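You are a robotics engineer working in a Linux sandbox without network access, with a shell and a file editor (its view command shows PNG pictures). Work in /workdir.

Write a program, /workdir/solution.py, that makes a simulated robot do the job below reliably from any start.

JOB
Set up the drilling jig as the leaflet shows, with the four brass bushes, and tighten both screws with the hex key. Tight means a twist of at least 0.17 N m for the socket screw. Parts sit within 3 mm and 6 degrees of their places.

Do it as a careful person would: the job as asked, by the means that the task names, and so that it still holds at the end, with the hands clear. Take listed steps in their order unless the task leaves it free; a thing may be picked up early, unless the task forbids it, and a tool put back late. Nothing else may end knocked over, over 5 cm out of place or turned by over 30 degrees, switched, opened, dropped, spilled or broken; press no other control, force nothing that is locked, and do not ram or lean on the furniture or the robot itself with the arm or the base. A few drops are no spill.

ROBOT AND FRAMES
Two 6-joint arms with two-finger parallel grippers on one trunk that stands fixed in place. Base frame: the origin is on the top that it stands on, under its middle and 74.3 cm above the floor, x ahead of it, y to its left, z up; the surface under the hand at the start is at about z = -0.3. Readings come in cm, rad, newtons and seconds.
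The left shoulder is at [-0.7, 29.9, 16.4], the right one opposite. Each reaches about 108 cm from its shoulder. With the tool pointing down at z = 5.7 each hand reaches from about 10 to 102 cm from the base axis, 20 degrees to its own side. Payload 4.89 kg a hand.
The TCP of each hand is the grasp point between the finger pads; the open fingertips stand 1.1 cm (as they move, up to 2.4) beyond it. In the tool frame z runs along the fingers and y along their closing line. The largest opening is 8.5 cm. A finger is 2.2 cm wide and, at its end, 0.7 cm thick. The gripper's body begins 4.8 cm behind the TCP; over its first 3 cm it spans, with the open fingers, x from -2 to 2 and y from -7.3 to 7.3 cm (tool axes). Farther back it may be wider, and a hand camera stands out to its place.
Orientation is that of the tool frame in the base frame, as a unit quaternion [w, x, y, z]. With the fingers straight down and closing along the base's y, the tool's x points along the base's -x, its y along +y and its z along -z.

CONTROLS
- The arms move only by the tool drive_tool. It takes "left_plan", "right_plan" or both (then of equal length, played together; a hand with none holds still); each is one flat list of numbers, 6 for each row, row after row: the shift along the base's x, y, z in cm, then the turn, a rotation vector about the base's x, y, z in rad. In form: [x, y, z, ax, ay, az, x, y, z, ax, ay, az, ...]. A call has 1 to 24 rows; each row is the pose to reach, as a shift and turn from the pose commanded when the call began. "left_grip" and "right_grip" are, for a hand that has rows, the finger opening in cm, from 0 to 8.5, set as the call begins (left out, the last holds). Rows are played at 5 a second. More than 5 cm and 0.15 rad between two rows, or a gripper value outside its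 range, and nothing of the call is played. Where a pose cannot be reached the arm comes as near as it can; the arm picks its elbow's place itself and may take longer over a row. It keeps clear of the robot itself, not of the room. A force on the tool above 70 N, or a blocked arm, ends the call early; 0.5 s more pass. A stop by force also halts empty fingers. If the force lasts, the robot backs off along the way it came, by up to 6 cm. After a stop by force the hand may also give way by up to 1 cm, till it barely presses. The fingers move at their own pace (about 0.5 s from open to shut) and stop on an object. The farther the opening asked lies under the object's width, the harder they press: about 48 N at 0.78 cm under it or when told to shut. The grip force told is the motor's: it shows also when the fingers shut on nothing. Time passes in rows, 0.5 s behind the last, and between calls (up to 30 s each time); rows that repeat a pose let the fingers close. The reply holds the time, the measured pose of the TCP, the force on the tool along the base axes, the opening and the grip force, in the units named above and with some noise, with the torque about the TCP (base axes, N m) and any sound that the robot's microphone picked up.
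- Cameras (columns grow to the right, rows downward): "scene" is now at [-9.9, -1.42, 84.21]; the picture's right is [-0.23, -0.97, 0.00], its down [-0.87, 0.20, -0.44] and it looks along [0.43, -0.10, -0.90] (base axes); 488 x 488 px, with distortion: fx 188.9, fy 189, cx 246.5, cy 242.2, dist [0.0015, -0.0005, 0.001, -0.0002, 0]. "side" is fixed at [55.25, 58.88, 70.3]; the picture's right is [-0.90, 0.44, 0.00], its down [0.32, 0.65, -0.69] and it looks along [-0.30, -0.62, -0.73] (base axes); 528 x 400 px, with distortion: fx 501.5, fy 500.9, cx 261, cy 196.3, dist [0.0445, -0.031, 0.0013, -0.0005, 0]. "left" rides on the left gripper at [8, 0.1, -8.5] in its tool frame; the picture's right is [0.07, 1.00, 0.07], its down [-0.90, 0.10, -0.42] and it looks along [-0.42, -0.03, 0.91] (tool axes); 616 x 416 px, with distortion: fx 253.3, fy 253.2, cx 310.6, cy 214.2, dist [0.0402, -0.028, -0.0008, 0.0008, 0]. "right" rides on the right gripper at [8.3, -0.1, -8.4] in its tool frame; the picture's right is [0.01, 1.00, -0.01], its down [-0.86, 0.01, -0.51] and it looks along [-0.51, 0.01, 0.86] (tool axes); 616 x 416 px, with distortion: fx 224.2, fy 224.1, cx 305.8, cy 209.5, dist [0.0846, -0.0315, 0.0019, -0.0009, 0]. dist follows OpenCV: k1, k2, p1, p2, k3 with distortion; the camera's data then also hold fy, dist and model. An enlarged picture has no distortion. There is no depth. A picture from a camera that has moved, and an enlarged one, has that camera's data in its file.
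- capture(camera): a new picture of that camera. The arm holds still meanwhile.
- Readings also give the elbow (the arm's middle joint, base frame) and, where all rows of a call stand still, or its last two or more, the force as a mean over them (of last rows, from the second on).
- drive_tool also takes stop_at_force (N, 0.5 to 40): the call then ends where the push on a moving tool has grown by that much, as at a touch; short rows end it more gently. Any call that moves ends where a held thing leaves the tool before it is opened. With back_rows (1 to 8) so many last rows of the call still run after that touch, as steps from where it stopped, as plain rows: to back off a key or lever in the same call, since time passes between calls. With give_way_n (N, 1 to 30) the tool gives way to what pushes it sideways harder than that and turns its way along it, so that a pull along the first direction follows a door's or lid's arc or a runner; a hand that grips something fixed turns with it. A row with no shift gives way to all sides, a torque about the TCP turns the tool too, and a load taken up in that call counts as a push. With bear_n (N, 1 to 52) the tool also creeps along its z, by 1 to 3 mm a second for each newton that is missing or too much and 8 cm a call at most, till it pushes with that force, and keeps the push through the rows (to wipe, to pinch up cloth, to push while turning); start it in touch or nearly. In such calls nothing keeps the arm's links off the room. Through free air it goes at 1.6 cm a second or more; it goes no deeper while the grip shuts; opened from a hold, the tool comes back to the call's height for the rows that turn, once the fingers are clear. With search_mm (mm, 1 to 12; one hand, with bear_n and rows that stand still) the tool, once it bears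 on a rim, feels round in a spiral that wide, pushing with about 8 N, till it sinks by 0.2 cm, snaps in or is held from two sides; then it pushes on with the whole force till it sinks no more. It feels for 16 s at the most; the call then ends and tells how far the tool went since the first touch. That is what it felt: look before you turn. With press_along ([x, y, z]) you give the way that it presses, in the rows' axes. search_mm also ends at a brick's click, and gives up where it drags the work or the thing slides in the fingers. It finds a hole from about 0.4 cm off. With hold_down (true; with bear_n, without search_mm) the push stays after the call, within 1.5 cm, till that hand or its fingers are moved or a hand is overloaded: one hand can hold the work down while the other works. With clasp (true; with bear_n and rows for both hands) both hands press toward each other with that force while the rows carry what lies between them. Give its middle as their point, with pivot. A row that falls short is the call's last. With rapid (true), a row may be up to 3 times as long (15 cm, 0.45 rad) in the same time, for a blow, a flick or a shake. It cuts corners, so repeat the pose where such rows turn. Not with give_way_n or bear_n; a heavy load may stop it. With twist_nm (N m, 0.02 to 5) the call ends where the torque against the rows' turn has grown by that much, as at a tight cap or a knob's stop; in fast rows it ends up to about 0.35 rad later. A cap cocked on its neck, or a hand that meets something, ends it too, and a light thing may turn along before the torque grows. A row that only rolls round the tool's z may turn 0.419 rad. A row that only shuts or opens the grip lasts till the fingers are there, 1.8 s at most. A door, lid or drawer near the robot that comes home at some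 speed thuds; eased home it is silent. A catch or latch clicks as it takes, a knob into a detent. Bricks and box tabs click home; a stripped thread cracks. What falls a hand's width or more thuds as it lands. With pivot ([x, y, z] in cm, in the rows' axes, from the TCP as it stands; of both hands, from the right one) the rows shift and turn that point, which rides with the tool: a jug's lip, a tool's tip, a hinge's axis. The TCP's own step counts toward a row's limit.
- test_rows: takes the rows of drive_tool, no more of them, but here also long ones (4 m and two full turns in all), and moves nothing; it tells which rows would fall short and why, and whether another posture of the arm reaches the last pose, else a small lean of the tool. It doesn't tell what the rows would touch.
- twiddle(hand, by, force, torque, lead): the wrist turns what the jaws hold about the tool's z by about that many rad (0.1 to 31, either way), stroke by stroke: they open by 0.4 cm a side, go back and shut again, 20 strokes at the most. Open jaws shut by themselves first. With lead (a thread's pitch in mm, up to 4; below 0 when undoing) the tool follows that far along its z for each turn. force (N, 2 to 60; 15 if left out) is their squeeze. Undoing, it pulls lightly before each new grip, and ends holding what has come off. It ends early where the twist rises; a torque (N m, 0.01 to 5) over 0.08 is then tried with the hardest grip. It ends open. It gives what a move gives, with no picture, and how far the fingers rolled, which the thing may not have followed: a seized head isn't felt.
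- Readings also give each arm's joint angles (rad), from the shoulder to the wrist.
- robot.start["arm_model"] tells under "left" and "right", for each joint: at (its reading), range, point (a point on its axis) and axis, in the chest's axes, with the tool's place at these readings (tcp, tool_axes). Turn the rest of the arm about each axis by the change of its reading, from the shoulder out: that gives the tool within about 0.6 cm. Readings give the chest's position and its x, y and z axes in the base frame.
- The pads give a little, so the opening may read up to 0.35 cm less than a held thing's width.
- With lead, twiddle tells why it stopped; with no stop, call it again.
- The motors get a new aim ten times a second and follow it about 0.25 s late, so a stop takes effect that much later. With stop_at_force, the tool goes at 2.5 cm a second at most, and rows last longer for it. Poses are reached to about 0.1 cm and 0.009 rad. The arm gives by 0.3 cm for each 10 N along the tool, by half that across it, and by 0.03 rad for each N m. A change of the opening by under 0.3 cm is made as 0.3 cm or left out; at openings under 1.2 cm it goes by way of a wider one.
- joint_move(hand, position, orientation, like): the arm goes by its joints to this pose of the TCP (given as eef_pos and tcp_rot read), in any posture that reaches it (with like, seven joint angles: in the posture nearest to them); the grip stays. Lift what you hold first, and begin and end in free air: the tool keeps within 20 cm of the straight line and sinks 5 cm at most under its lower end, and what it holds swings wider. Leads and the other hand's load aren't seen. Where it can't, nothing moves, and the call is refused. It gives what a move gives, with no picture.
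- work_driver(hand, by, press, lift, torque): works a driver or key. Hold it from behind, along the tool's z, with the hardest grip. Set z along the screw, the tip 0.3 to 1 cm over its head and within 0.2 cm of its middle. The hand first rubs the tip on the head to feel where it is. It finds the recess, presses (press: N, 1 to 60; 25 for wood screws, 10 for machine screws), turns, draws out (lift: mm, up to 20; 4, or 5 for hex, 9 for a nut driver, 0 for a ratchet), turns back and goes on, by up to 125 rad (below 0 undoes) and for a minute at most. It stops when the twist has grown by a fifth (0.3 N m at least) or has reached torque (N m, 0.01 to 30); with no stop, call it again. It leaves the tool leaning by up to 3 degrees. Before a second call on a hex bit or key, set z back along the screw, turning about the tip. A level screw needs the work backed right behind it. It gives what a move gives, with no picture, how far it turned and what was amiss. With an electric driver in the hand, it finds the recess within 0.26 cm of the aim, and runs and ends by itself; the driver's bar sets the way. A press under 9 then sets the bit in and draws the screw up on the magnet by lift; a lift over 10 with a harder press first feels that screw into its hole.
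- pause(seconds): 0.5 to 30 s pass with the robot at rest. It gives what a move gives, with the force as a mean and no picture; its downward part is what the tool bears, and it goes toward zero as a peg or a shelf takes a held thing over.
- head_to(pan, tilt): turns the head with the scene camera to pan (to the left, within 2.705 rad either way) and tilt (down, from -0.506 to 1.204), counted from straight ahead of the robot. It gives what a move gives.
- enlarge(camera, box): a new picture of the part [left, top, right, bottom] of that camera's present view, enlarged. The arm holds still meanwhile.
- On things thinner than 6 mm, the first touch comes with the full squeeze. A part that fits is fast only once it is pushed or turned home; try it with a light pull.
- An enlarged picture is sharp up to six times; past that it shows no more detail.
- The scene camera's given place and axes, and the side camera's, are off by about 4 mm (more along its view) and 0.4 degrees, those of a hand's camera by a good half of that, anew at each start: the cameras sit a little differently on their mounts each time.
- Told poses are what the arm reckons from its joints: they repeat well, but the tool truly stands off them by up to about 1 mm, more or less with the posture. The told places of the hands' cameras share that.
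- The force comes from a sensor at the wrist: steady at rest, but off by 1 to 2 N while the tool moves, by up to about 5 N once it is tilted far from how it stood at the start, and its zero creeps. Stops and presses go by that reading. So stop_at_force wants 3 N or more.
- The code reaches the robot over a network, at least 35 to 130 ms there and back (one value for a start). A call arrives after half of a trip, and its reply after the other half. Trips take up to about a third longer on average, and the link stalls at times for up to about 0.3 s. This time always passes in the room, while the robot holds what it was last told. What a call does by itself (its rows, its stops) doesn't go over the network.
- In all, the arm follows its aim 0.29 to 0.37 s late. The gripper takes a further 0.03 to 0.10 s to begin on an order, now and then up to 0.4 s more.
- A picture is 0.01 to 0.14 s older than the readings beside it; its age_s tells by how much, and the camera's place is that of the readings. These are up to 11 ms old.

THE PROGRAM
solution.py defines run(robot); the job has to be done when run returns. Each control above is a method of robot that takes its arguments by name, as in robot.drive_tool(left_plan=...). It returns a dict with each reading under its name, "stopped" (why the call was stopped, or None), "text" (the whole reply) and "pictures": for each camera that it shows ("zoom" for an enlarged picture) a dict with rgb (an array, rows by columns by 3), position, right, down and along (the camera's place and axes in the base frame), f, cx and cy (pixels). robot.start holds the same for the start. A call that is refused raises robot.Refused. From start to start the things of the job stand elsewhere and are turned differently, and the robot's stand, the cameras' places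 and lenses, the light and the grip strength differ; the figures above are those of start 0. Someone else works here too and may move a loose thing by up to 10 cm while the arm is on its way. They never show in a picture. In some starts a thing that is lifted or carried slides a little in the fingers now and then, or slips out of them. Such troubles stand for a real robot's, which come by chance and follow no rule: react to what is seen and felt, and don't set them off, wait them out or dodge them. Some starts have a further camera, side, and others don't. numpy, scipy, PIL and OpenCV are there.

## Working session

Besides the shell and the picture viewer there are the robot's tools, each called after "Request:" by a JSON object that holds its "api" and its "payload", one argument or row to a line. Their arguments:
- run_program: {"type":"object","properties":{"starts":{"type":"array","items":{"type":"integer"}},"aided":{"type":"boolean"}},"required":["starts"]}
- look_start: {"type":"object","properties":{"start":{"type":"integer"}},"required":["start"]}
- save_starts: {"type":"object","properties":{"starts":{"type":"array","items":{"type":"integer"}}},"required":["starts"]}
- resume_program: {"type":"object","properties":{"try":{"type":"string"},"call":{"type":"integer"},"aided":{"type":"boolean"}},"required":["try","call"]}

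Start 0 reads:
t: 0.0
left_eef_pos: [56.11, -1.01, 31.74]
left_tcp_rot: [0.0, 0.0, 1.0, 0.0]
left_contact_force: [0.0, 0.0, 0.0]
left_torque: [0.0, 0.0, 0.0]
left_opening: 8.51
left_gripper_force: 0.0
left_joint angles: [0.504, 0.374, 0.0, 1.199, 1.571, 1.571, 0.506]
left_elbow: [19.2, 33.9, 56.01]
right_eef_pos: [24.65, -61.96, 32.98]
right_tcp_rot: [0.0, 0.0, 1.0, 0.0]
right_contact_force: [0.0, 0.0, 0.0]
right_torque: [0.0, 0.0, 0.0]
right_opening: 8.51
right_gripper_force: 0.2
right_joint angles: [-1.333, -0.627, 0.0, 2.035, 1.408, 1.571, -1.333]
right_elbow: [0.79, -17.61, 50.8]
chest position: [-0.0, -0.01, 16.39]
chest axes: [[1.0, 0.0, 0.0], [0.0, 1.0, 0.0], [0.0, 0.0, 1.0]]
head pan, tilt: [-0.229, 1.115]
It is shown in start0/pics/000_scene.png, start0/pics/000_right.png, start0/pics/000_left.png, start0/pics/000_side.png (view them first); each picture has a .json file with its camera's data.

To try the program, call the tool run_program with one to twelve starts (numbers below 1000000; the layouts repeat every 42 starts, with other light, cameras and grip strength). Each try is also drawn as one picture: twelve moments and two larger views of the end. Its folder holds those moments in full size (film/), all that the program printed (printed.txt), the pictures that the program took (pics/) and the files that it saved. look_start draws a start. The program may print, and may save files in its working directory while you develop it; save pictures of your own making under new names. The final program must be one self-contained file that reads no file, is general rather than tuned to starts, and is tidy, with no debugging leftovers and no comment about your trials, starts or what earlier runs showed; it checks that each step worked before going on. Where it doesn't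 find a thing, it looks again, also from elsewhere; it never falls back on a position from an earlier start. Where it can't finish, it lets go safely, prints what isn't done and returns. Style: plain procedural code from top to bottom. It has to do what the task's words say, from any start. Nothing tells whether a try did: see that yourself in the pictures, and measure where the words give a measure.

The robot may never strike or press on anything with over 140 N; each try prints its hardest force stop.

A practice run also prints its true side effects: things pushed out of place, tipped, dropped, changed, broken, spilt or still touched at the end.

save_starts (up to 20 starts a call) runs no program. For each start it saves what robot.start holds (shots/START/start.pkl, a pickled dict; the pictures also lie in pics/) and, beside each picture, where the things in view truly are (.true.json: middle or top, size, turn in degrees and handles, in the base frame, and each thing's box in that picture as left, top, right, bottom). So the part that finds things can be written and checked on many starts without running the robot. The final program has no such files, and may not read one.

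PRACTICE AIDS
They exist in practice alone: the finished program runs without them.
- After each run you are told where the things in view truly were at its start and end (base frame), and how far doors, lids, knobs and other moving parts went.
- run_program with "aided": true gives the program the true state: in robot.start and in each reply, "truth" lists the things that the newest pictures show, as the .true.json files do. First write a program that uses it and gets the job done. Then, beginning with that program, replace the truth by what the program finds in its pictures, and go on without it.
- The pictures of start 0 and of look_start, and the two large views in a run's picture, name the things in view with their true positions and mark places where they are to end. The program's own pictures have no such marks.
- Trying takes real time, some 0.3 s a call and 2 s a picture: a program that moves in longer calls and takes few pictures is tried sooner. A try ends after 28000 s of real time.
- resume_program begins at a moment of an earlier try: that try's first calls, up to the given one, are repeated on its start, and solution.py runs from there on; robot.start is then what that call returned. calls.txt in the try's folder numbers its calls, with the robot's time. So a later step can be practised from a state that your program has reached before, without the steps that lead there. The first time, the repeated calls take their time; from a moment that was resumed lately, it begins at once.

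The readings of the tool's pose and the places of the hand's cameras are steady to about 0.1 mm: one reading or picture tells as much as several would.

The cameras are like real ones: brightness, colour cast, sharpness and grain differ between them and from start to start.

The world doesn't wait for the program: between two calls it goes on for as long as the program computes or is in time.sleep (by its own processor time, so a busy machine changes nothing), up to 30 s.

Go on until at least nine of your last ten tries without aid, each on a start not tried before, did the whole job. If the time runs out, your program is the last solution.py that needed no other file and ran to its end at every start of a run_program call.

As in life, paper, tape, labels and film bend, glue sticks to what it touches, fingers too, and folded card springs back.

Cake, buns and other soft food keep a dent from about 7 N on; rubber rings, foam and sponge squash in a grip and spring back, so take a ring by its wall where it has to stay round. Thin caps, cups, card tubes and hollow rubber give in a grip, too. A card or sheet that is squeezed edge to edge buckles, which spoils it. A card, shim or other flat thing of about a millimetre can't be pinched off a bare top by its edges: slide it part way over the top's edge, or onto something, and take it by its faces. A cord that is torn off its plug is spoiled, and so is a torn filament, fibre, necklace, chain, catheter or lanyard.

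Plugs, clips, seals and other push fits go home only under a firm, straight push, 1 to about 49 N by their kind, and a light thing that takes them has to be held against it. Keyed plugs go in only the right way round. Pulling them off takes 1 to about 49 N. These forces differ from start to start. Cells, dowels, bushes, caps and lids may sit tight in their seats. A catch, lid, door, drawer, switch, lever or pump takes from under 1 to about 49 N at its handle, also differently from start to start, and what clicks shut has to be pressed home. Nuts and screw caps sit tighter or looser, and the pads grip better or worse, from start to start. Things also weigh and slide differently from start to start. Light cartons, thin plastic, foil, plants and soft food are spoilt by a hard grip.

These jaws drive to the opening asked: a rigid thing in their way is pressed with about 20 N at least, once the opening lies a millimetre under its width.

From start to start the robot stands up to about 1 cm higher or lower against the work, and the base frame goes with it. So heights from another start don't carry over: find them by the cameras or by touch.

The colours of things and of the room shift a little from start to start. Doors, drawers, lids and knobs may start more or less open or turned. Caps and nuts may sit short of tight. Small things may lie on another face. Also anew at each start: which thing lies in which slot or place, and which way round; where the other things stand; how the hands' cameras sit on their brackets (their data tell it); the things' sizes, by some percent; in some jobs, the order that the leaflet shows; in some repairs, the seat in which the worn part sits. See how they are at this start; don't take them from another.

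```bash
cd /workdir; ls -laR . | head -50; cat start0/pics/*.json; nproc; free -g; python3 -c "import cv2, numpy, scipy; print(cv2.__version__, numpy.__version__, scipy.__version__)"
```

```text
.:
total 16
drwxr-xr-x  4 agent agent 4096 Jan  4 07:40 .
drwxr-xr-x 22 root  root  4096 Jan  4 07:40 ..
drwxr-xr-x  2 agent agent 4096 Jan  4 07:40 pics
drwxr-xr-x  3 agent agent 4096 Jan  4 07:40 start0

./pics:
total 8
drwxr-xr-x 2 agent agent 4096 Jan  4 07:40 .
drwxr-xr-x 4 agent agent 4096 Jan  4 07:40 ..

./start0:
total 12
drwxr-xr-x 3 agent agent 4096 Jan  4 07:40 .
drwxr-xr-x 4 agent agent 4096 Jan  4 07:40 ..
drwxr-xr-x 2 agent agent 4096 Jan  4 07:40 pics

./start0/pics:
total 1248
drwxr-xr-x 2 agent agent   4096 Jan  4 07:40 .
drwxr-xr-x 3 agent agent   4096 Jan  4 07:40 ..
-rw-r--r-- 1 agent agent    274 Jan  1  1970 000_left.json
-rw-r--r-- 1 agent agent 297148 Jan  1  1970 000_left.png
-rw-r--r-- 1 agent agent    275 Jan  1  1970 000_right.json
-rw-r--r-- 1 agent agent 336908 Jan  1  1970 000_right.png
-rw-r--r-- 1 agent agent    272 Jan  1  1970 000_scene.json
-rw-r--r-- 1 agent agent 329159 Jan  1  1970 000_scene.png
-rw-r--r-- 1 agent agent    271 Jan  1  1970 000_side.json
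-rw-r--r-- 1 agent agent 282136 Jan  1  1970 000_side.png
{"position": [48.14, -0.9, 40.08], "right": [-0.0749, 0.9951, -0.0657], "down": [0.9037, 0.0955, 0.4174], "along": [0.4216, -0.0281, -0.9064], "f": 253.3, "cx": 310.6, "cy": 214.2, "fy": 253.2, "dist": [0.0402, -0.028, -0.0008, 0.0008, 0], "model": "radial", "age_s": 0.103}{"position": [16.35, -62.12, 41.42], "right": [-0.0133, 0.9999, 0.0066], "down": [0.8626, 0.0082, 0.5058], "along": [0.5057, 0.0124, -0.8626], "f": 224.2, "cx": 305.8, "cy": 209.5, "fy": 224.1, "dist": [0.0846, -0.0315, 0.0019, -0.0009, 0], "model": "radial", "age_s": 0.118}{"position": [-9.9, -1.42, 84.21], "right": [-0.2267, -0.974, 0.0], "down": [-0.8743, 0.2035, -0.4407], "along": [0.4292, -0.0999, -0.8977], "f": 188.9, "cx": 246.5, "cy": 242.2, "fy": 189.0, "dist": [0.0015, -0.0005, 0.001, -0.0002, 0], "model": "radial", "age_s": 0.108}{"position": [55.25, 58.88, 70.3], "right": [-0.8976, 0.4408, 0.0], "down": [0.3201, 0.6517, -0.6877], "along": [-0.3031, -0.6172, -0.726], "f": 501.5, "cx": 261.0, "cy": 196.3, "fy": 500.9, "dist": [0.0445, -0.031, 0.0013, -0.0005, 0], "model": "radial", "age_s": 0.122}2
               total        used        free      shared  buff/cache   available
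Mem:               3           0           3           0           0           3
Swap:              0           0           0
4.12.0 2.3.5 1.16.1
```

View /workdir/start0/pics/000_scene.png

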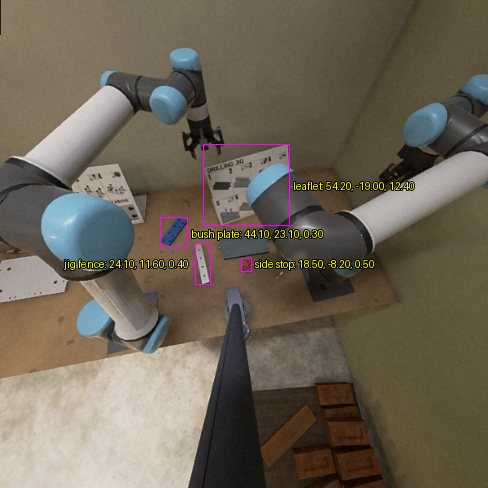

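View /workdir/start0/pics/000_right.png

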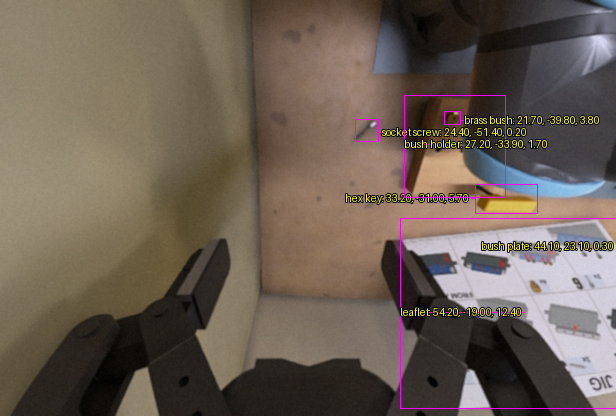

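View /workdir/start0/pics/000_left.png

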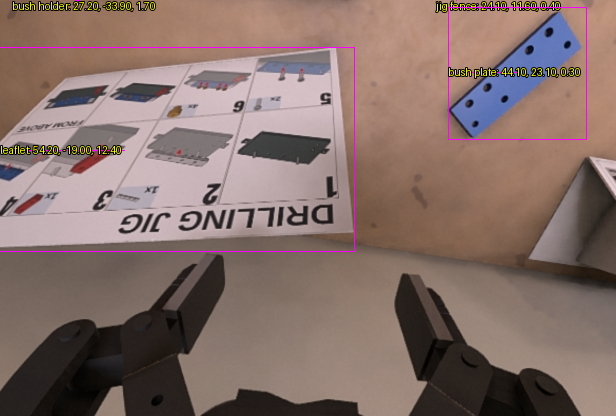

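View /workdir/start0/pics/000_side.png

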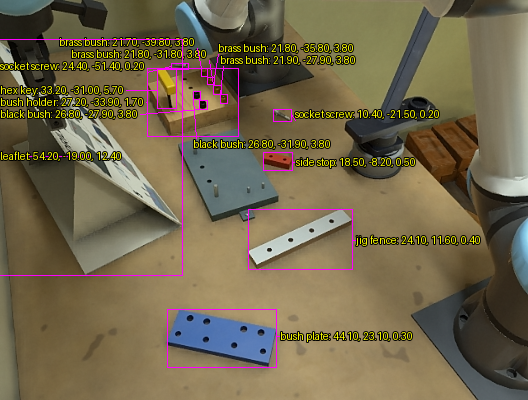

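Request:
{"api": "save_starts", "payload": {
  "starts": [0,1,2,3,4,5,6,7,8,9,10,11,12,13,14,15,16,17,18,19]
}}

```text
shots/0: start.pkl, pics/000_scene.true.json, pics/000_right.true.json, pics/000_left.true.json, pics/000_side.true.json
shots/1: start.pkl, pics/000_scene.true.json, pics/000_right.true.json, pics/000_left.true.json, pics/000_side.true.json
shots/2: start.pkl, pics/000_scene.true.json, pics/000_right.true.json, pics/000_left.true.json, pics/000_side.true.json
shots/3: start.pkl, pics/000_scene.true.json, pics/000_right.true.json, pics/000_left.true.json, pics/000_side.true.json
shots/4: start.pkl, pics/000_scene.true.json, pics/000_right.true.json, pics/000_left.true.json, pics/000_side.true.json
shots/5: start.pkl, pics/000_scene.true.json, pics/000_right.true.json, pics/000_left.true.json, pics/000_side.true.json
shots/6: start.pkl, pics/000_scene.true.json, pics/000_right.true.json, pics/000_left.true.json, pics/000_side.true.json
shots/7: start.pkl, pics/000_scene.true.json, pics/000_right.true.json, pics/000_left.true.json, pics/000_side.true.json
shots/8: start.pkl, pics/000_scene.true.json, pics/000_right.true.json, pics/000_left.true.json, pics/000_side.true.json
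shots/9: start.pkl, pics/000_scene.true.json, pics/000_right.true.json, pics/000_left.true.json, pics/000_side.true.json
shots/10: start.pkl, pics/000_scene.true.json, pics/000_right.true.json, pics/000_left.true.json, pics/000_side.true.json
shots/11: start.pkl, pics/000_scene.true.json, pics/000_right.true.json, pics/000_left.true.json, pics/000_side.true.json
shots/12: start.pkl, pics/000_scene.true.json, pics/000_right.true.json, pics/000_left.true.json, pics/000_side.true.json
shots/13: start.pkl, pics/000_scene.true.json, pics/000_right.true.json, pics/000_left.true.json, pics/000_side.true.json
shots/14: start.pkl, pics/000_scene.true.json, pics/000_right.true.json, pics/000_left.true.json, pics/000_side.true.json
shots/15: start.pkl, pics/000_scene.true.json, pics/000_right.true.json, pics/000_left.true.json, pics/000_side.true.json
shots/16: start.pkl, pics/000_scene.true.json, pics/000_right.true.json, pics/000_left.true.json, pics/000_side.true.json
shots/17: start.pkl, pics/000_scene.true.json, pics/000_right.true.json, pics/000_left.true.json, pics/000_side.true.json
shots/18: start.pkl, pics/000_scene.true.json, pics/000_right.true.json, pics/000_left.true.json, pics/000_side.true.json
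shots/19: start.pkl, pics/000_scene.true.json, pics/000_right.true.json, pics/000_left.true.json, pics/000_side.true.json
```

Request:
{"api": "look_start", "payload": {
  "start": 1
}}

```text
t: 0.0
left_eef_pos: [54.51, 13.39, 28.74]
left_tcp_rot: [0.0, 0.0, 1.0, 0.0]
left_contact_force: [0.0, 0.0, 0.0]
left_torque: [0.0, 0.0, 0.0]
left_opening: 8.53
left_gripper_force: 0.0
left_joint angles: [0.293, 0.14, 0.0, 1.574, 1.714, 1.571, 0.293]
left_elbow: [11.5, 39.6, 58.51]
right_eef_pos: [55.12, -29.01, 29.53]
right_tcp_rot: [0.001, 0.0, 1.0, 0.0]
right_contact_force: [0.0, 0.0, 0.0]
right_torque: [0.0, 0.0, 0.0]
right_opening: 8.53
right_gripper_force: 0.1
right_joint angles: [-0.007, 0.003, 0.0, 1.7, 1.707, 1.571, -0.007]
right_elbow: [6.09, -41.33, 58.89]
chest position: [-0.0, -0.01, 16.41]
chest axes: [[1.0, -0.0004, 0.0], [0.0004, 1.0, 0.0], [0.0, 0.0, 1.0]]
head pan, tilt: [-0.012, 1.134]
pictures: runs/002_start1/pics/000_scene.png, runs/002_start1/pics/000_right.png, runs/002_start1/pics/000_left.png, runs/002_start1/pics/000_side.png
```

```bash
cd /workdir; ls -R shots/0 runs; for f in shots/0/pics/*.true.json; do echo $f; cat $f; echo; done; python3 -c "
import pickle
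d=pickle.load(open('shots/0/start.pkl','rb'))
for k,v in d.items():
    if k!='pictures': print(k,':',v)
for k,v in d['pictures'].items(): print(k,{a:(b if a!='rgb' else b.shape) for a,b in v.items()})
"
```

```text
runs:
002_start1

runs/002_start1:
pics

runs/002_start1/pics:
000_left.json
000_left.png
000_right.json
000_right.png
000_scene.json
000_scene.png
000_side.json
000_side.png

shots/0:
pics
start.pkl

shots/0/pics:
000_left.json
000_left.png
000_left.true.json
000_right.json
000_right.png
000_right.true.json
000_scene.json
000_scene.png
000_scene.true.json
000_side.json
000_side.png
000_side.true.json
shots/0/pics/000_left.true.json
{"time_s": 0.0, "things": [{"name": "jig fence", "centre": [24.1, 11.6, 0.4], "size": [19.8, 3.2, 1.4], "yaw": -176.0, "tilt": 0, "foot_top_z": [-0.3, 1.1], "box": [436, -60, 477, -21]}, {"name": "side stop", "centre": [18.5, -8.2, 0.5], "size": [2.2, 5.6, 1.6], "yaw": -136.0, "tilt": 0, "foot_top_z": [-0.3, 1.3]}, {"name": "bush plate", "centre": [44.1, 23.1, 0.3], "size": [15.5, 5.6, 1.2], "yaw": -39.0, "tilt": 0, "foot_top_z": [-0.3, 0.9], "box": [448, 7, 586, 139]}, {"name": "brass bush", "centre": [21.9, -27.9, 3.8], "size": [1.6, 1.6, 2.3], "yaw": -165.0, "tilt": 0, "foot_top_z": [2.6, 4.9]}, {"name": "brass bush", "centre": [21.8, -31.8, 3.8], "size": [1.6, 1.6, 2.3], "yaw": -159.0, "tilt": 0, "foot_top_z": [2.6, 4.9]}, {"name": "brass bush", "centre": [21.8, -35.8, 3.8], "size": [1.6, 1.6, 2.3], "yaw": -128.0, "tilt": 0, "foot_top_z": [2.6, 4.9]}, {"name": "brass bush", "centre": [21.7, -39.8, 3.8], "size": [1.6, 1.6, 2.3], "yaw": 151.0, "tilt": 0, "foot_top_z": [2.6, 4.9]}, {"name": "socket screw", "centre": [24.4, -51.4, 0.2], "size": [1.3, 1.3, 4.2], "yaw": -113.0, "tilt": 84, "foot_top_z": [-0.8, 1.2]}, {"name": "socket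 screw", "centre": [10.4, -21.5, 0.2], "size": [1.3, 1.3, 4.2], "yaw": -173.0, "tilt": 84, "foot_top_z": [-0.8, 1.2]}, {"name": "leaflet", "centre": [54.2, -19.0, 12.4], "size": [40.1, 18.4, 25.3], "yaw": -81.0, "tilt": 0, "foot_top_z": [-0.3, 25.0], "box": [-59, 47, 354, 251]}, {"name": "hex key", "centre": [33.2, -31.0, 5.7], "size": [7.1, 2.0, 11.1], "yaw": -91.0, "tilt": 0, "foot_top_z": [0.1, 11.2]}, {"name": "black bush", "centre": [26.8, -31.9, 3.8], "size": [1.6, 1.6, 2.3], "yaw": -91.0, "tilt": 0, "foot_top_z": [2.6, 4.9]}, {"name": "bush holder", "centre": [27.2, -33.9, 1.7], "size": [15.9, 15.9, 4.0], "yaw": -91.0, "tilt": 0, "foot_top_z": [-0.3, 3.7], "box": [12, -58, 146, -8]}, {"name": "black bush", "centre": [26.8, -27.9, 3.8], "size": [1.6, 1.6, 2.3], "yaw": -91.0, "tilt": 0, "foot_top_z": [2.6, 4.9]}]}
shots/0/pics/000_right.true.json
{"time_s": 0.0, "things": [{"name": "jig fence", "centre": [24.1, 11.6, 0.4], "size": [19.8, 3.2, 1.4], "yaw": -176.0, "tilt": 0, "foot_top_z": [-0.3, 1.1]}, {"name": "side stop", "centre": [18.5, -8.2, 0.5], "size": [2.2, 5.6, 1.6], "yaw": -136.0, "tilt": 0, "foot_top_z": [-0.3, 1.3]}, {"name": "bush plate", "centre": [44.1, 23.1, 0.3], "size": [15.5, 5.6, 1.2], "yaw": -39.0, "tilt": 0, "foot_top_z": [-0.3, 0.9], "box": [643, 232, 659, 258]}, {"name": "brass bush", "centre": [21.9, -27.9, 3.8], "size": [1.6, 1.6, 2.3], "yaw": -165.0, "tilt": 0, "foot_top_z": [2.6, 4.9]}, {"name": "brass bush", "centre": [21.8, -31.8, 3.8], "size": [1.6, 1.6, 2.3], "yaw": -159.0, "tilt": 0, "foot_top_z": [2.6, 4.9]}, {"name": "brass bush", "centre": [21.8, -35.8, 3.8], "size": [1.6, 1.6, 2.3], "yaw": -128.0, "tilt": 0, "foot_top_z": [2.6, 4.9]}, {"name": "brass bush", "centre": [21.7, -39.8, 3.8], "size": [1.6, 1.6, 2.3], "yaw": 151.0, "tilt":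 0, "foot_top_z": [2.6, 4.9], "box": [444, 111, 460, 124]}, {"name": "socket screw", "centre": [24.4, -51.4, 0.2], "size": [1.3, 1.3, 4.2], "yaw": -113.0, "tilt": 84, "foot_top_z": [-0.8, 1.2], "box": [355, 119, 378, 141]}, {"name": "socket screw", "centre": [10.4, -21.5, 0.2], "size": [1.3, 1.3, 4.2], "yaw": -173.0, "tilt": 84, "foot_top_z": [-0.8, 1.2]}, {"name": "leaflet", "centre": [54.2, -19.0, 12.4], "size": [40.1, 18.4, 25.3], "yaw": -81.0, "tilt": 0, "foot_top_z": [-0.3, 25.0], "box": [400, 218, 659, 408]}, {"name": "hex key", "centre": [33.2, -31.0, 5.7], "size": [7.1, 2.0, 11.1], "yaw": -91.0, "tilt": 0, "foot_top_z": [0.1, 11.2], "box": [475, 184, 537, 213]}, {"name": "black bush", "centre": [26.8, -31.9, 3.8], "size": [1.6, 1.6, 2.3], "yaw": -91.0, "tilt": 0, "foot_top_z": [2.6, 4.9]}, {"name": "bush holder", "centre": [27.2, -33.9, 1.7], "size": [15.9, 15.9, 4.0], "yaw": -91.0, "tilt": 0, "foot_top_z": [-0.3, 3.7], "box": [404, 95, 505, 197]}, {"name": "black bush", "centre": [26.8, -27.9, 3.8], "size": [1.6, 1.6, 2.3], "yaw": -91.0, "tilt": 0, "foot_top_z": [2.6, 4.9]}]}
shots/0/pics/000_scene.true.json
{"time_s": 0.0, "things": [{"name": "jig fence", "centre": [24.1, 11.6, 0.4], "size": [19.8, 3.2, 1.4], "yaw": -176.0, "tilt": 0, "foot_top_z": [-0.3, 1.1], "box": [195, 243, 210, 284]}, {"name": "side stop", "centre": [18.5, -8.2, 0.5], "size": [2.2, 5.6, 1.6], "yaw": -136.0, "tilt": 0, "foot_top_z": [-0.3, 1.3], "box": [241, 258, 251, 271]}, {"name": "bush plate", "centre": [44.1, 23.1, 0.3], "size": [15.5, 5.6, 1.2], "yaw": -39.0, "tilt": 0, "foot_top_z": [-0.3, 0.9], "box": [160, 217, 187, 246]}, {"name": "brass bush", "centre": [21.9, -27.9, 3.8], "size": [1.6, 1.6, 2.3], "yaw": -165.0, "tilt": 0, "foot_top_z": [2.6, 4.9]}, {"name": "brass bush", "centre":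 [21.8, -31.8, 3.8], "size": [1.6, 1.6, 2.3], "yaw": -159.0, "tilt": 0, "foot_top_z": [2.6, 4.9]}, {"name": "brass bush", "centre": [21.8, -35.8, 3.8], "size": [1.6, 1.6, 2.3], "yaw": -128.0, "tilt": 0, "foot_top_z": [2.6, 4.9]}, {"name": "brass bush", "centre": [21.7, -39.8, 3.8], "size": [1.6, 1.6, 2.3], "yaw": 151.0, "tilt": 0, "foot_top_z": [2.6, 4.9]}, {"name": "socket screw", "centre": [24.4, -51.4, 0.2], "size": [1.3, 1.3, 4.2], "yaw": -113.0, "tilt": 84, "foot_top_z": [-0.8, 1.2]}, {"name": "socket screw", "centre": [10.4, -21.5, 0.2], "size": [1.3, 1.3, 4.2], "yaw": -173.0, "tilt": 84, "foot_top_z": [-0.8, 1.2]}, {"name": "leaflet", "centre": [54.2, -19.0, 12.4], "size": [40.1, 18.4, 25.3], "yaw": -81.0, "tilt": 0, "foot_top_z": [-0.3, 25.0], "box": [203, 144, 289, 225]}, {"name": "hex key", "centre": [33.2, -31.0, 5.7], "size": [7.1, 2.0, 11.1], "yaw": -91.0, "tilt": 0, "foot_top_z": [0.1, 11.2]}, {"name": "black bush", "centre": [26.8, -31.9, 3.8], "size": [1.6, 1.6, 2.3], "yaw": -91.0, "tilt": 0, "foot_top_z": [2.6, 4.9]}, {"name": "bush holder", "centre": [27.2, -33.9, 1.7], "size": [15.9, 15.9, 4.0], "yaw": -91.0, "tilt": 0, "foot_top_z": [-0.3, 3.7]}, {"name": "black bush", "centre": [26.8, -27.9, 3.8], "size": [1.6, 1.6, 2.3], "yaw": -91.0, "tilt": 0, "foot_top_z": [2.6, 4.9]}]}
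shots/0/pics/000_side.true.json
{"time_s": 0.0, "things": [{"name": "jig fence", "centre": [24.1, 11.6, 0.4], "size": [19.8, 3.2, 1.4], "yaw": -176.0, "tilt": 0, "foot_top_z": [-0.3, 1.1], "box": [248, 209, 352, 269]}, {"name": "side stop", "centre": [18.5, -8.2, 0.5], "size": [2.2, 5.6, 1.6], "yaw": -136.0, "tilt": 0, "foot_top_z": [-0.3, 1.3], "box": [263, 152, 292, 170]}, {"name": "bush plate", "centre": [44.1, 23.1, 0.3], "size": [15.5, 5.6, 1.2], "yaw": -39.0, "tilt": 0, "foot_top_z": [-0.3, 0.9], "box": [167, 309, 276, 367]}, {"name": "brass bush", "centre": [21.9, -27.9, 3.8], "size": [1.6, 1.6, 2.3], "yaw": -165.0, "tilt": 0, "foot_top_z": [2.6, 4.9], "box": [220, 94, 227, 103]}, {"name": "brass bush", "centre": [21.8, -31.8, 3.8], "size": [1.6, 1.6, 2.3], "yaw": -159.0, "tilt": 0, "foot_top_z": [2.6, 4.9], "box": [213, 85, 221, 94]}, {"name": "brass bush", "centre": [21.8, -35.8, 3.8], "size": [1.6, 1.6, 2.3], "yaw": -128.0, "tilt": 0, "foot_top_z": [2.6, 4.9], "box": [207, 77, 214, 84]}, {"name": "brass bush", "centre": [21.7, -39.8, 3.8], "size": [1.6, 1.6, 2.3], "yaw": 151.0, "tilt": 0, "foot_top_z": [2.6, 4.9], "box": [201, 68, 207, 76]}, {"name": "socket screw", "centre": [24.4, -51.4, 0.2], "size": [1.3, 1.3, 4.2], "yaw": -113.0, "tilt": 84, "foot_top_z": [-0.8, 1.2], "box": [171, 63, 188, 69]}, {"name": "socket screw", "centre": [10.4, -21.5, 0.2], "size": [1.3, 1.3, 4.2], "yaw": -173.0, "tilt": 84, "foot_top_z": [-0.8, 1.2], "box": [273, 109, 291, 121]}, {"name": "leaflet", "centre": [54.2, -19.0, 12.4], "size": [40.1, 18.4, 25.3], "yaw": -81.0, "tilt": 0, "foot_top_z": [-0.3, 25.0], "box": [-5, 39, 182, 275]}, {"name": "hex key", "centre": [33.2, -31.0, 5.7], "size": [7.1, 2.0, 11.1], "yaw": -91.0, "tilt": 0, "foot_top_z": [0.1, 11.2], "box": [157, 69,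 176, 108]}, {"name": "black bush", "centre": [26.8, -31.9, 3.8], "size": [1.6, 1.6, 2.3], "yaw": -91.0, "tilt": 0, "foot_top_z": [2.6, 4.9], "box": [193, 91, 200, 99]}, {"name": "bush holder", "centre": [27.2, -33.9, 1.7], "size": [15.9, 15.9, 4.0], "yaw": -91.0, "tilt": 0, "foot_top_z": [-0.3, 3.7], "box": [147, 68, 238, 136]}, {"name": "black bush", "centre": [26.8, -27.9, 3.8], "size": [1.6, 1.6, 2.3], "yaw": -91.0, "tilt": 0, "foot_top_z": [2.6, 4.9], "box": [199, 100, 207, 109]}]}
stopped : None
text : t: 0.0
left_eef_pos: [56.11, -1.01, 31.74]
left_tcp_rot: [0.0, 0.0, 1.0, 0.0]
left_contact_force: [0.0, 0.0, 0.0]
left_torque: [0.0, 0.0, 0.0]
left_opening: 8.51
left_gripper_force: 0.0
left_joint angles: [0.504, 0.374, 0.0, 1.199, 1.571, 1.571, 0.506]
left_elbow: [19.2, 33.9, 56.01]
right_eef_pos: [24.65, -61.96, 32.98]
right_tcp_rot: [0.0, 0.0, 1.0, 0.0]
right_contact_force: [0.0, 0.0, 0.0]
right_torque: [0.0, 0.0, 0.0]
right_opening: 8.51
right_gripper_force: 0.2
right_joint angles: [-1.333, -0.627, 0.0, 2.035, 1.408, 1.571, -1.333]
right_elbow: [0.79, -17.61, 50.8]
chest position: [-0.0, -0.01, 16.39]
chest axes: [[1.0, 0.0, 0.0], [0.0, 1.0, 0.0], [0.0, 0.0, 1.0]]
head pan, tilt: [-0.229, 1.115]
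t : 0.0
left_eef_pos : [56.11, -1.01, 31.74]
left_tcp_rot : [0.0, 0.0, 1.0, 0.0]
left_contact_force : [0.0, 0.0, 0.0]
left_torque : [0.0, 0.0, 0.0]
left_opening : 8.51
left_gripper_force : 0.0
left_joint angles : [0.504, 0.374, 0.0, 1.199, 1.571, 1.571, 0.506]
left_elbow : [19.2, 33.9, 56.01]
right_eef_pos : [24.65, -61.96, 32.98]
right_tcp_rot : [0.0, 0.0, 1.0, 0.0]
right_contact_force : [0.0, 0.0, 0.0]
right_torque : [0.0, 0.0, 0.0]
right_opening : 8.51
right_gripper_force : 0.2
right_joint angles : [-1.333, -0.627, 0.0, 2.035, 1.408, 1.571, -1.333]
right_elbow : [0.79, -17.61, 50.8]
chest position : [-0.0, -0.01, 16.39]
chest axes : [[1.0, 0.0, 0.0], [0.0, 1.0, 0.0], [0.0, 0.0, 1.0]]
head pan, tilt : [-0.229, 1.115]
arm_model : {'left': {'at': [0.50475, 0.3728, 0.0, 1.19887, 1.57115, 1.5701, 0.50545], 'range': [[-2.96706, 2.96706], [-1.65806, 1.95477], [0.0, 0.0], [0.03491, 2.86234], [-1.15192, 4.76475], [-2.96706, 2.96706], [-3.05433, 3.05433]], 'point': [[6.0, 42.0, 0.0], [-0.67, 29.92, 0.0], [-0.67, 29.92, 0.0], [19.21, 33.9, 39.58], [53.52, 14.95, 39.55], [47.38, 3.83, 39.55], [56.13, -1.01, 29.54]], 'axis': [[0.0, 0.0, -1.0], [0.4835, 0.8753, 0.0], [0.0, 0.0, 0.0], [0.4835, 0.8753, 0.0], [-0.4835, -0.8753, 0.0], [0.8753, -0.4835, -0.0005], [0.0008, 0.0003, 1.0]], 'slides': [False, False, False, False, False, False, False], 'tcp': [56.12, -1.01, 15.34], 'tool_axes': [[-1.0, -0.0008, 0.0008], [-0.0008, 1.0, -0.0003], [-0.0008, -0.0003, -1.0]]}, 'right': {'at': [-1.33291, -0.62675, 0.0, 2.03453, 1.40848, 1.57045, -1.33273], 'range': [[-2.96706, 2.96706], [-1.65806, 1.95477], [0.0, 0.0], [0.03491, 2.86234], [-1.15192, 4.76475], [-2.96706, 2.96706], [-3.05433, 3.05433]], 'point': [[6.0, -42.0, 0.0], [19.41, -38.75, 0.0], [19.41, -38.75, 0.0], [0.81, -17.61, 34.43], [9.92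, -55.2, 40.79], [22.26, -52.21, 40.79], [24.62, -61.94, 30.8]], 'axis': [[0.0, 0.0, 1.0], [0.9719, 0.2356, 0.0], [0.0, 0.0, 0.0], [0.9719, 0.2356, 0.0], [-0.9719, -0.2356, 0.0], [-0.2356, 0.9719, -0.0008], [0.0005, -0.0007, -1.0]], 'slides': [False, False, False, False, False, False, False], 'tcp': [24.63, -61.94, 16.59], 'tool_axes': [[-1.0, 0.0002, -0.0005], [0.0002, 1.0, -0.0007], [0.0005, -0.0007, -1.0]]}}
scene {'position': array([-9.9 , -1.42, 84.21]), 'right': array([-0.2267, -0.974 ,  0.    ]), 'down': array([-0.8743,  0.2035, -0.4407]), 'along': array([ 0.4292, -0.0999, -0.8977]), 'f': 188.9, 'cx': 246.5, 'cy': 242.2, 'fy': 189.0, 'dist': array([ 0.0015, -0.0005,  0.001 , -0.0002,  0.    ]), 'model': 'radial', 'age_s': 0.108, 'rgb': (488, 488, 3)}
right {'position': array([ 16.35, -62.12,  41.42]), 'right': array([-0.0133,  0.9999,  0.0066]), 'down': array([0.8626, 0.0082, 0.5058]), 'along': array([ 0.5057,  0.0124, -0.8626]), 'f': 224.2, 'cx': 305.8, 'cy': 209.5, 'fy': 224.1, 'dist': array([ 0.0846, -0.0315,  0.0019, -0.0009,  0.    ]), 'model': 'radial', 'age_s': 0.118, 'rgb': (416, 616, 3)}
left {'position': array([48.14, -0.9 , 40.08]), 'right': array([-0.0749,  0.9951, -0.0657]), 'down': array([0.9037, 0.0955, 0.4174]), 'along': array([ 0.4216, -0.0281, -0.9064]), 'f': 253.3, 'cx': 310.6, 'cy': 214.2, 'fy': 253.2, 'dist': array([ 0.0402, -0.028 , -0.0008,  0.0008,  0.    ]), 'model': 'radial', 'age_s': 0.103, 'rgb': (416, 616, 3)}
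side {'position': array([55.25, 58.88, 70.3 ]), 'right': array([-0.8976,  0.4408,  0.    ]), 'down': array([ 0.3201,  0.6517, -0.6877]), 'along': array([-0.3031, -0.6172, -0.726 ]), 'f': 501.5, 'cx': 261.0, 'cy': 196.3, 'fy': 500.9, 'dist': array([ 0.0445, -0.031 ,  0.0013, -0.0005,  0.    ]), 'model': 'radial', 'age_s': 0.122, 'rgb': (400, 528, 3)}
```

View /workdir/runs/002_start1/pics/000_scene.png

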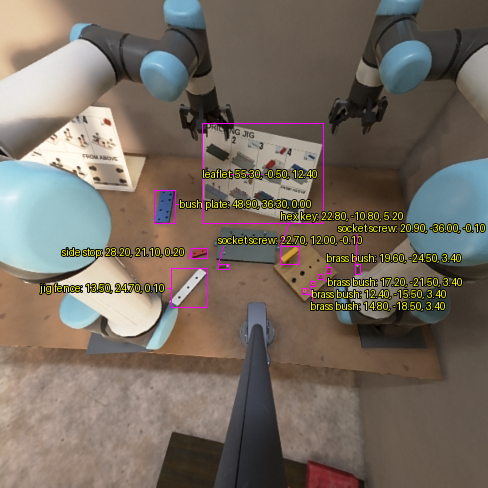

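View /workdir/runs/002_start1/pics/000_side.png

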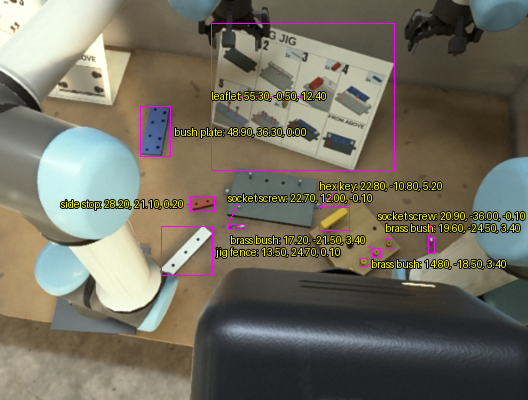

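Request:
{"api": "save_starts", "payload": {
  "starts": [20,21,22,23,24,25,26,27,28,29,30,31,32,33,34,35,36,37,38,39]
}}

```text
shots/20: start.pkl, pics/000_scene.true.json, pics/000_right.true.json, pics/000_left.true.json, pics/000_side.true.json
shots/21: start.pkl, pics/000_scene.true.json, pics/000_right.true.json, pics/000_left.true.json, pics/000_side.true.json
shots/22: start.pkl, pics/000_scene.true.json, pics/000_right.true.json, pics/000_left.true.json, pics/000_side.true.json
shots/23: start.pkl, pics/000_scene.true.json, pics/000_right.true.json, pics/000_left.true.json, pics/000_side.true.json
shots/24: start.pkl, pics/000_scene.true.json, pics/000_right.true.json, pics/000_left.true.json, pics/000_side.true.json
shots/25: start.pkl, pics/000_scene.true.json, pics/000_right.true.json, pics/000_left.true.json, pics/000_side.true.json
shots/26: start.pkl, pics/000_scene.true.json, pics/000_right.true.json, pics/000_left.true.json, pics/000_side.true.json
shots/27: start.pkl, pics/000_scene.true.json, pics/000_right.true.json, pics/000_left.true.json, pics/000_side.true.json
shots/28: start.pkl, pics/000_scene.true.json, pics/000_right.true.json, pics/000_left.true.json, pics/000_side.true.json
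shots/29: start.pkl, pics/000_scene.true.json, pics/000_right.true.json, pics/000_left.true.json, pics/000_side.true.json
shots/30: start.pkl, pics/000_scene.true.json, pics/000_right.true.json, pics/000_left.true.json, pics/000_side.true.json
shots/31: start.pkl, pics/000_scene.true.json, pics/000_right.true.json, pics/000_left.true.json, pics/000_side.true.json
shots/32: start.pkl, pics/000_scene.true.json, pics/000_right.true.json, pics/000_left.true.json, pics/000_side.true.json
shots/33: start.pkl, pics/000_scene.true.json, pics/000_right.true.json, pics/000_left.true.json, pics/000_side.true.json
shots/34: start.pkl, pics/000_scene.true.json, pics/000_right.true.json, pics/000_left.true.json, pics/000_side.true.json
shots/35: start.pkl, pics/000_scene.true.json, pics/000_right.true.json, pics/000_left.true.json, pics/000_side.true.json
shots/36: start.pkl, pics/000_scene.true.json, pics/000_right.true.json, pics/000_left.true.json, pics/000_side.true.json
shots/37: start.pkl, pics/000_scene.true.json, pics/000_right.true.json, pics/000_left.true.json, pics/000_side.true.json
shots/38: start.pkl, pics/000_scene.true.json, pics/000_right.true.json, pics/000_left.true.json, pics/000_side.true.json
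shots/39: start.pkl, pics/000_scene.true.json, pics/000_right.true.json, pics/000_left.true.json, pics/000_side.true.json
```

Request:
{"api": "save_starts", "payload": {
  "starts": [40,41,42,43,44,84,85]
}}

```text
shots/40: start.pkl, pics/000_scene.true.json, pics/000_right.true.json, pics/000_left.true.json, pics/000_side.true.json
shots/41: start.pkl, pics/000_scene.true.json, pics/000_right.true.json, pics/000_left.true.json, pics/000_side.true.json
shots/42: start.pkl, pics/000_scene.true.json, pics/000_right.true.json, pics/000_left.true.json, pics/000_side.true.json
shots/43: start.pkl, pics/000_scene.true.json, pics/000_right.true.json, pics/000_left.true.json, pics/000_side.true.json
shots/44: start.pkl, pics/000_scene.true.json, pics/000_right.true.json, pics/000_left.true.json, pics/000_side.true.json
shots/84: start.pkl, pics/000_scene.true.json, pics/000_right.true.json, pics/000_left.true.json, pics/000_side.true.json
shots/85: start.pkl, pics/000_scene.true.json, pics/000_right.true.json, pics/000_left.true.json, pics/000_side.true.json
```

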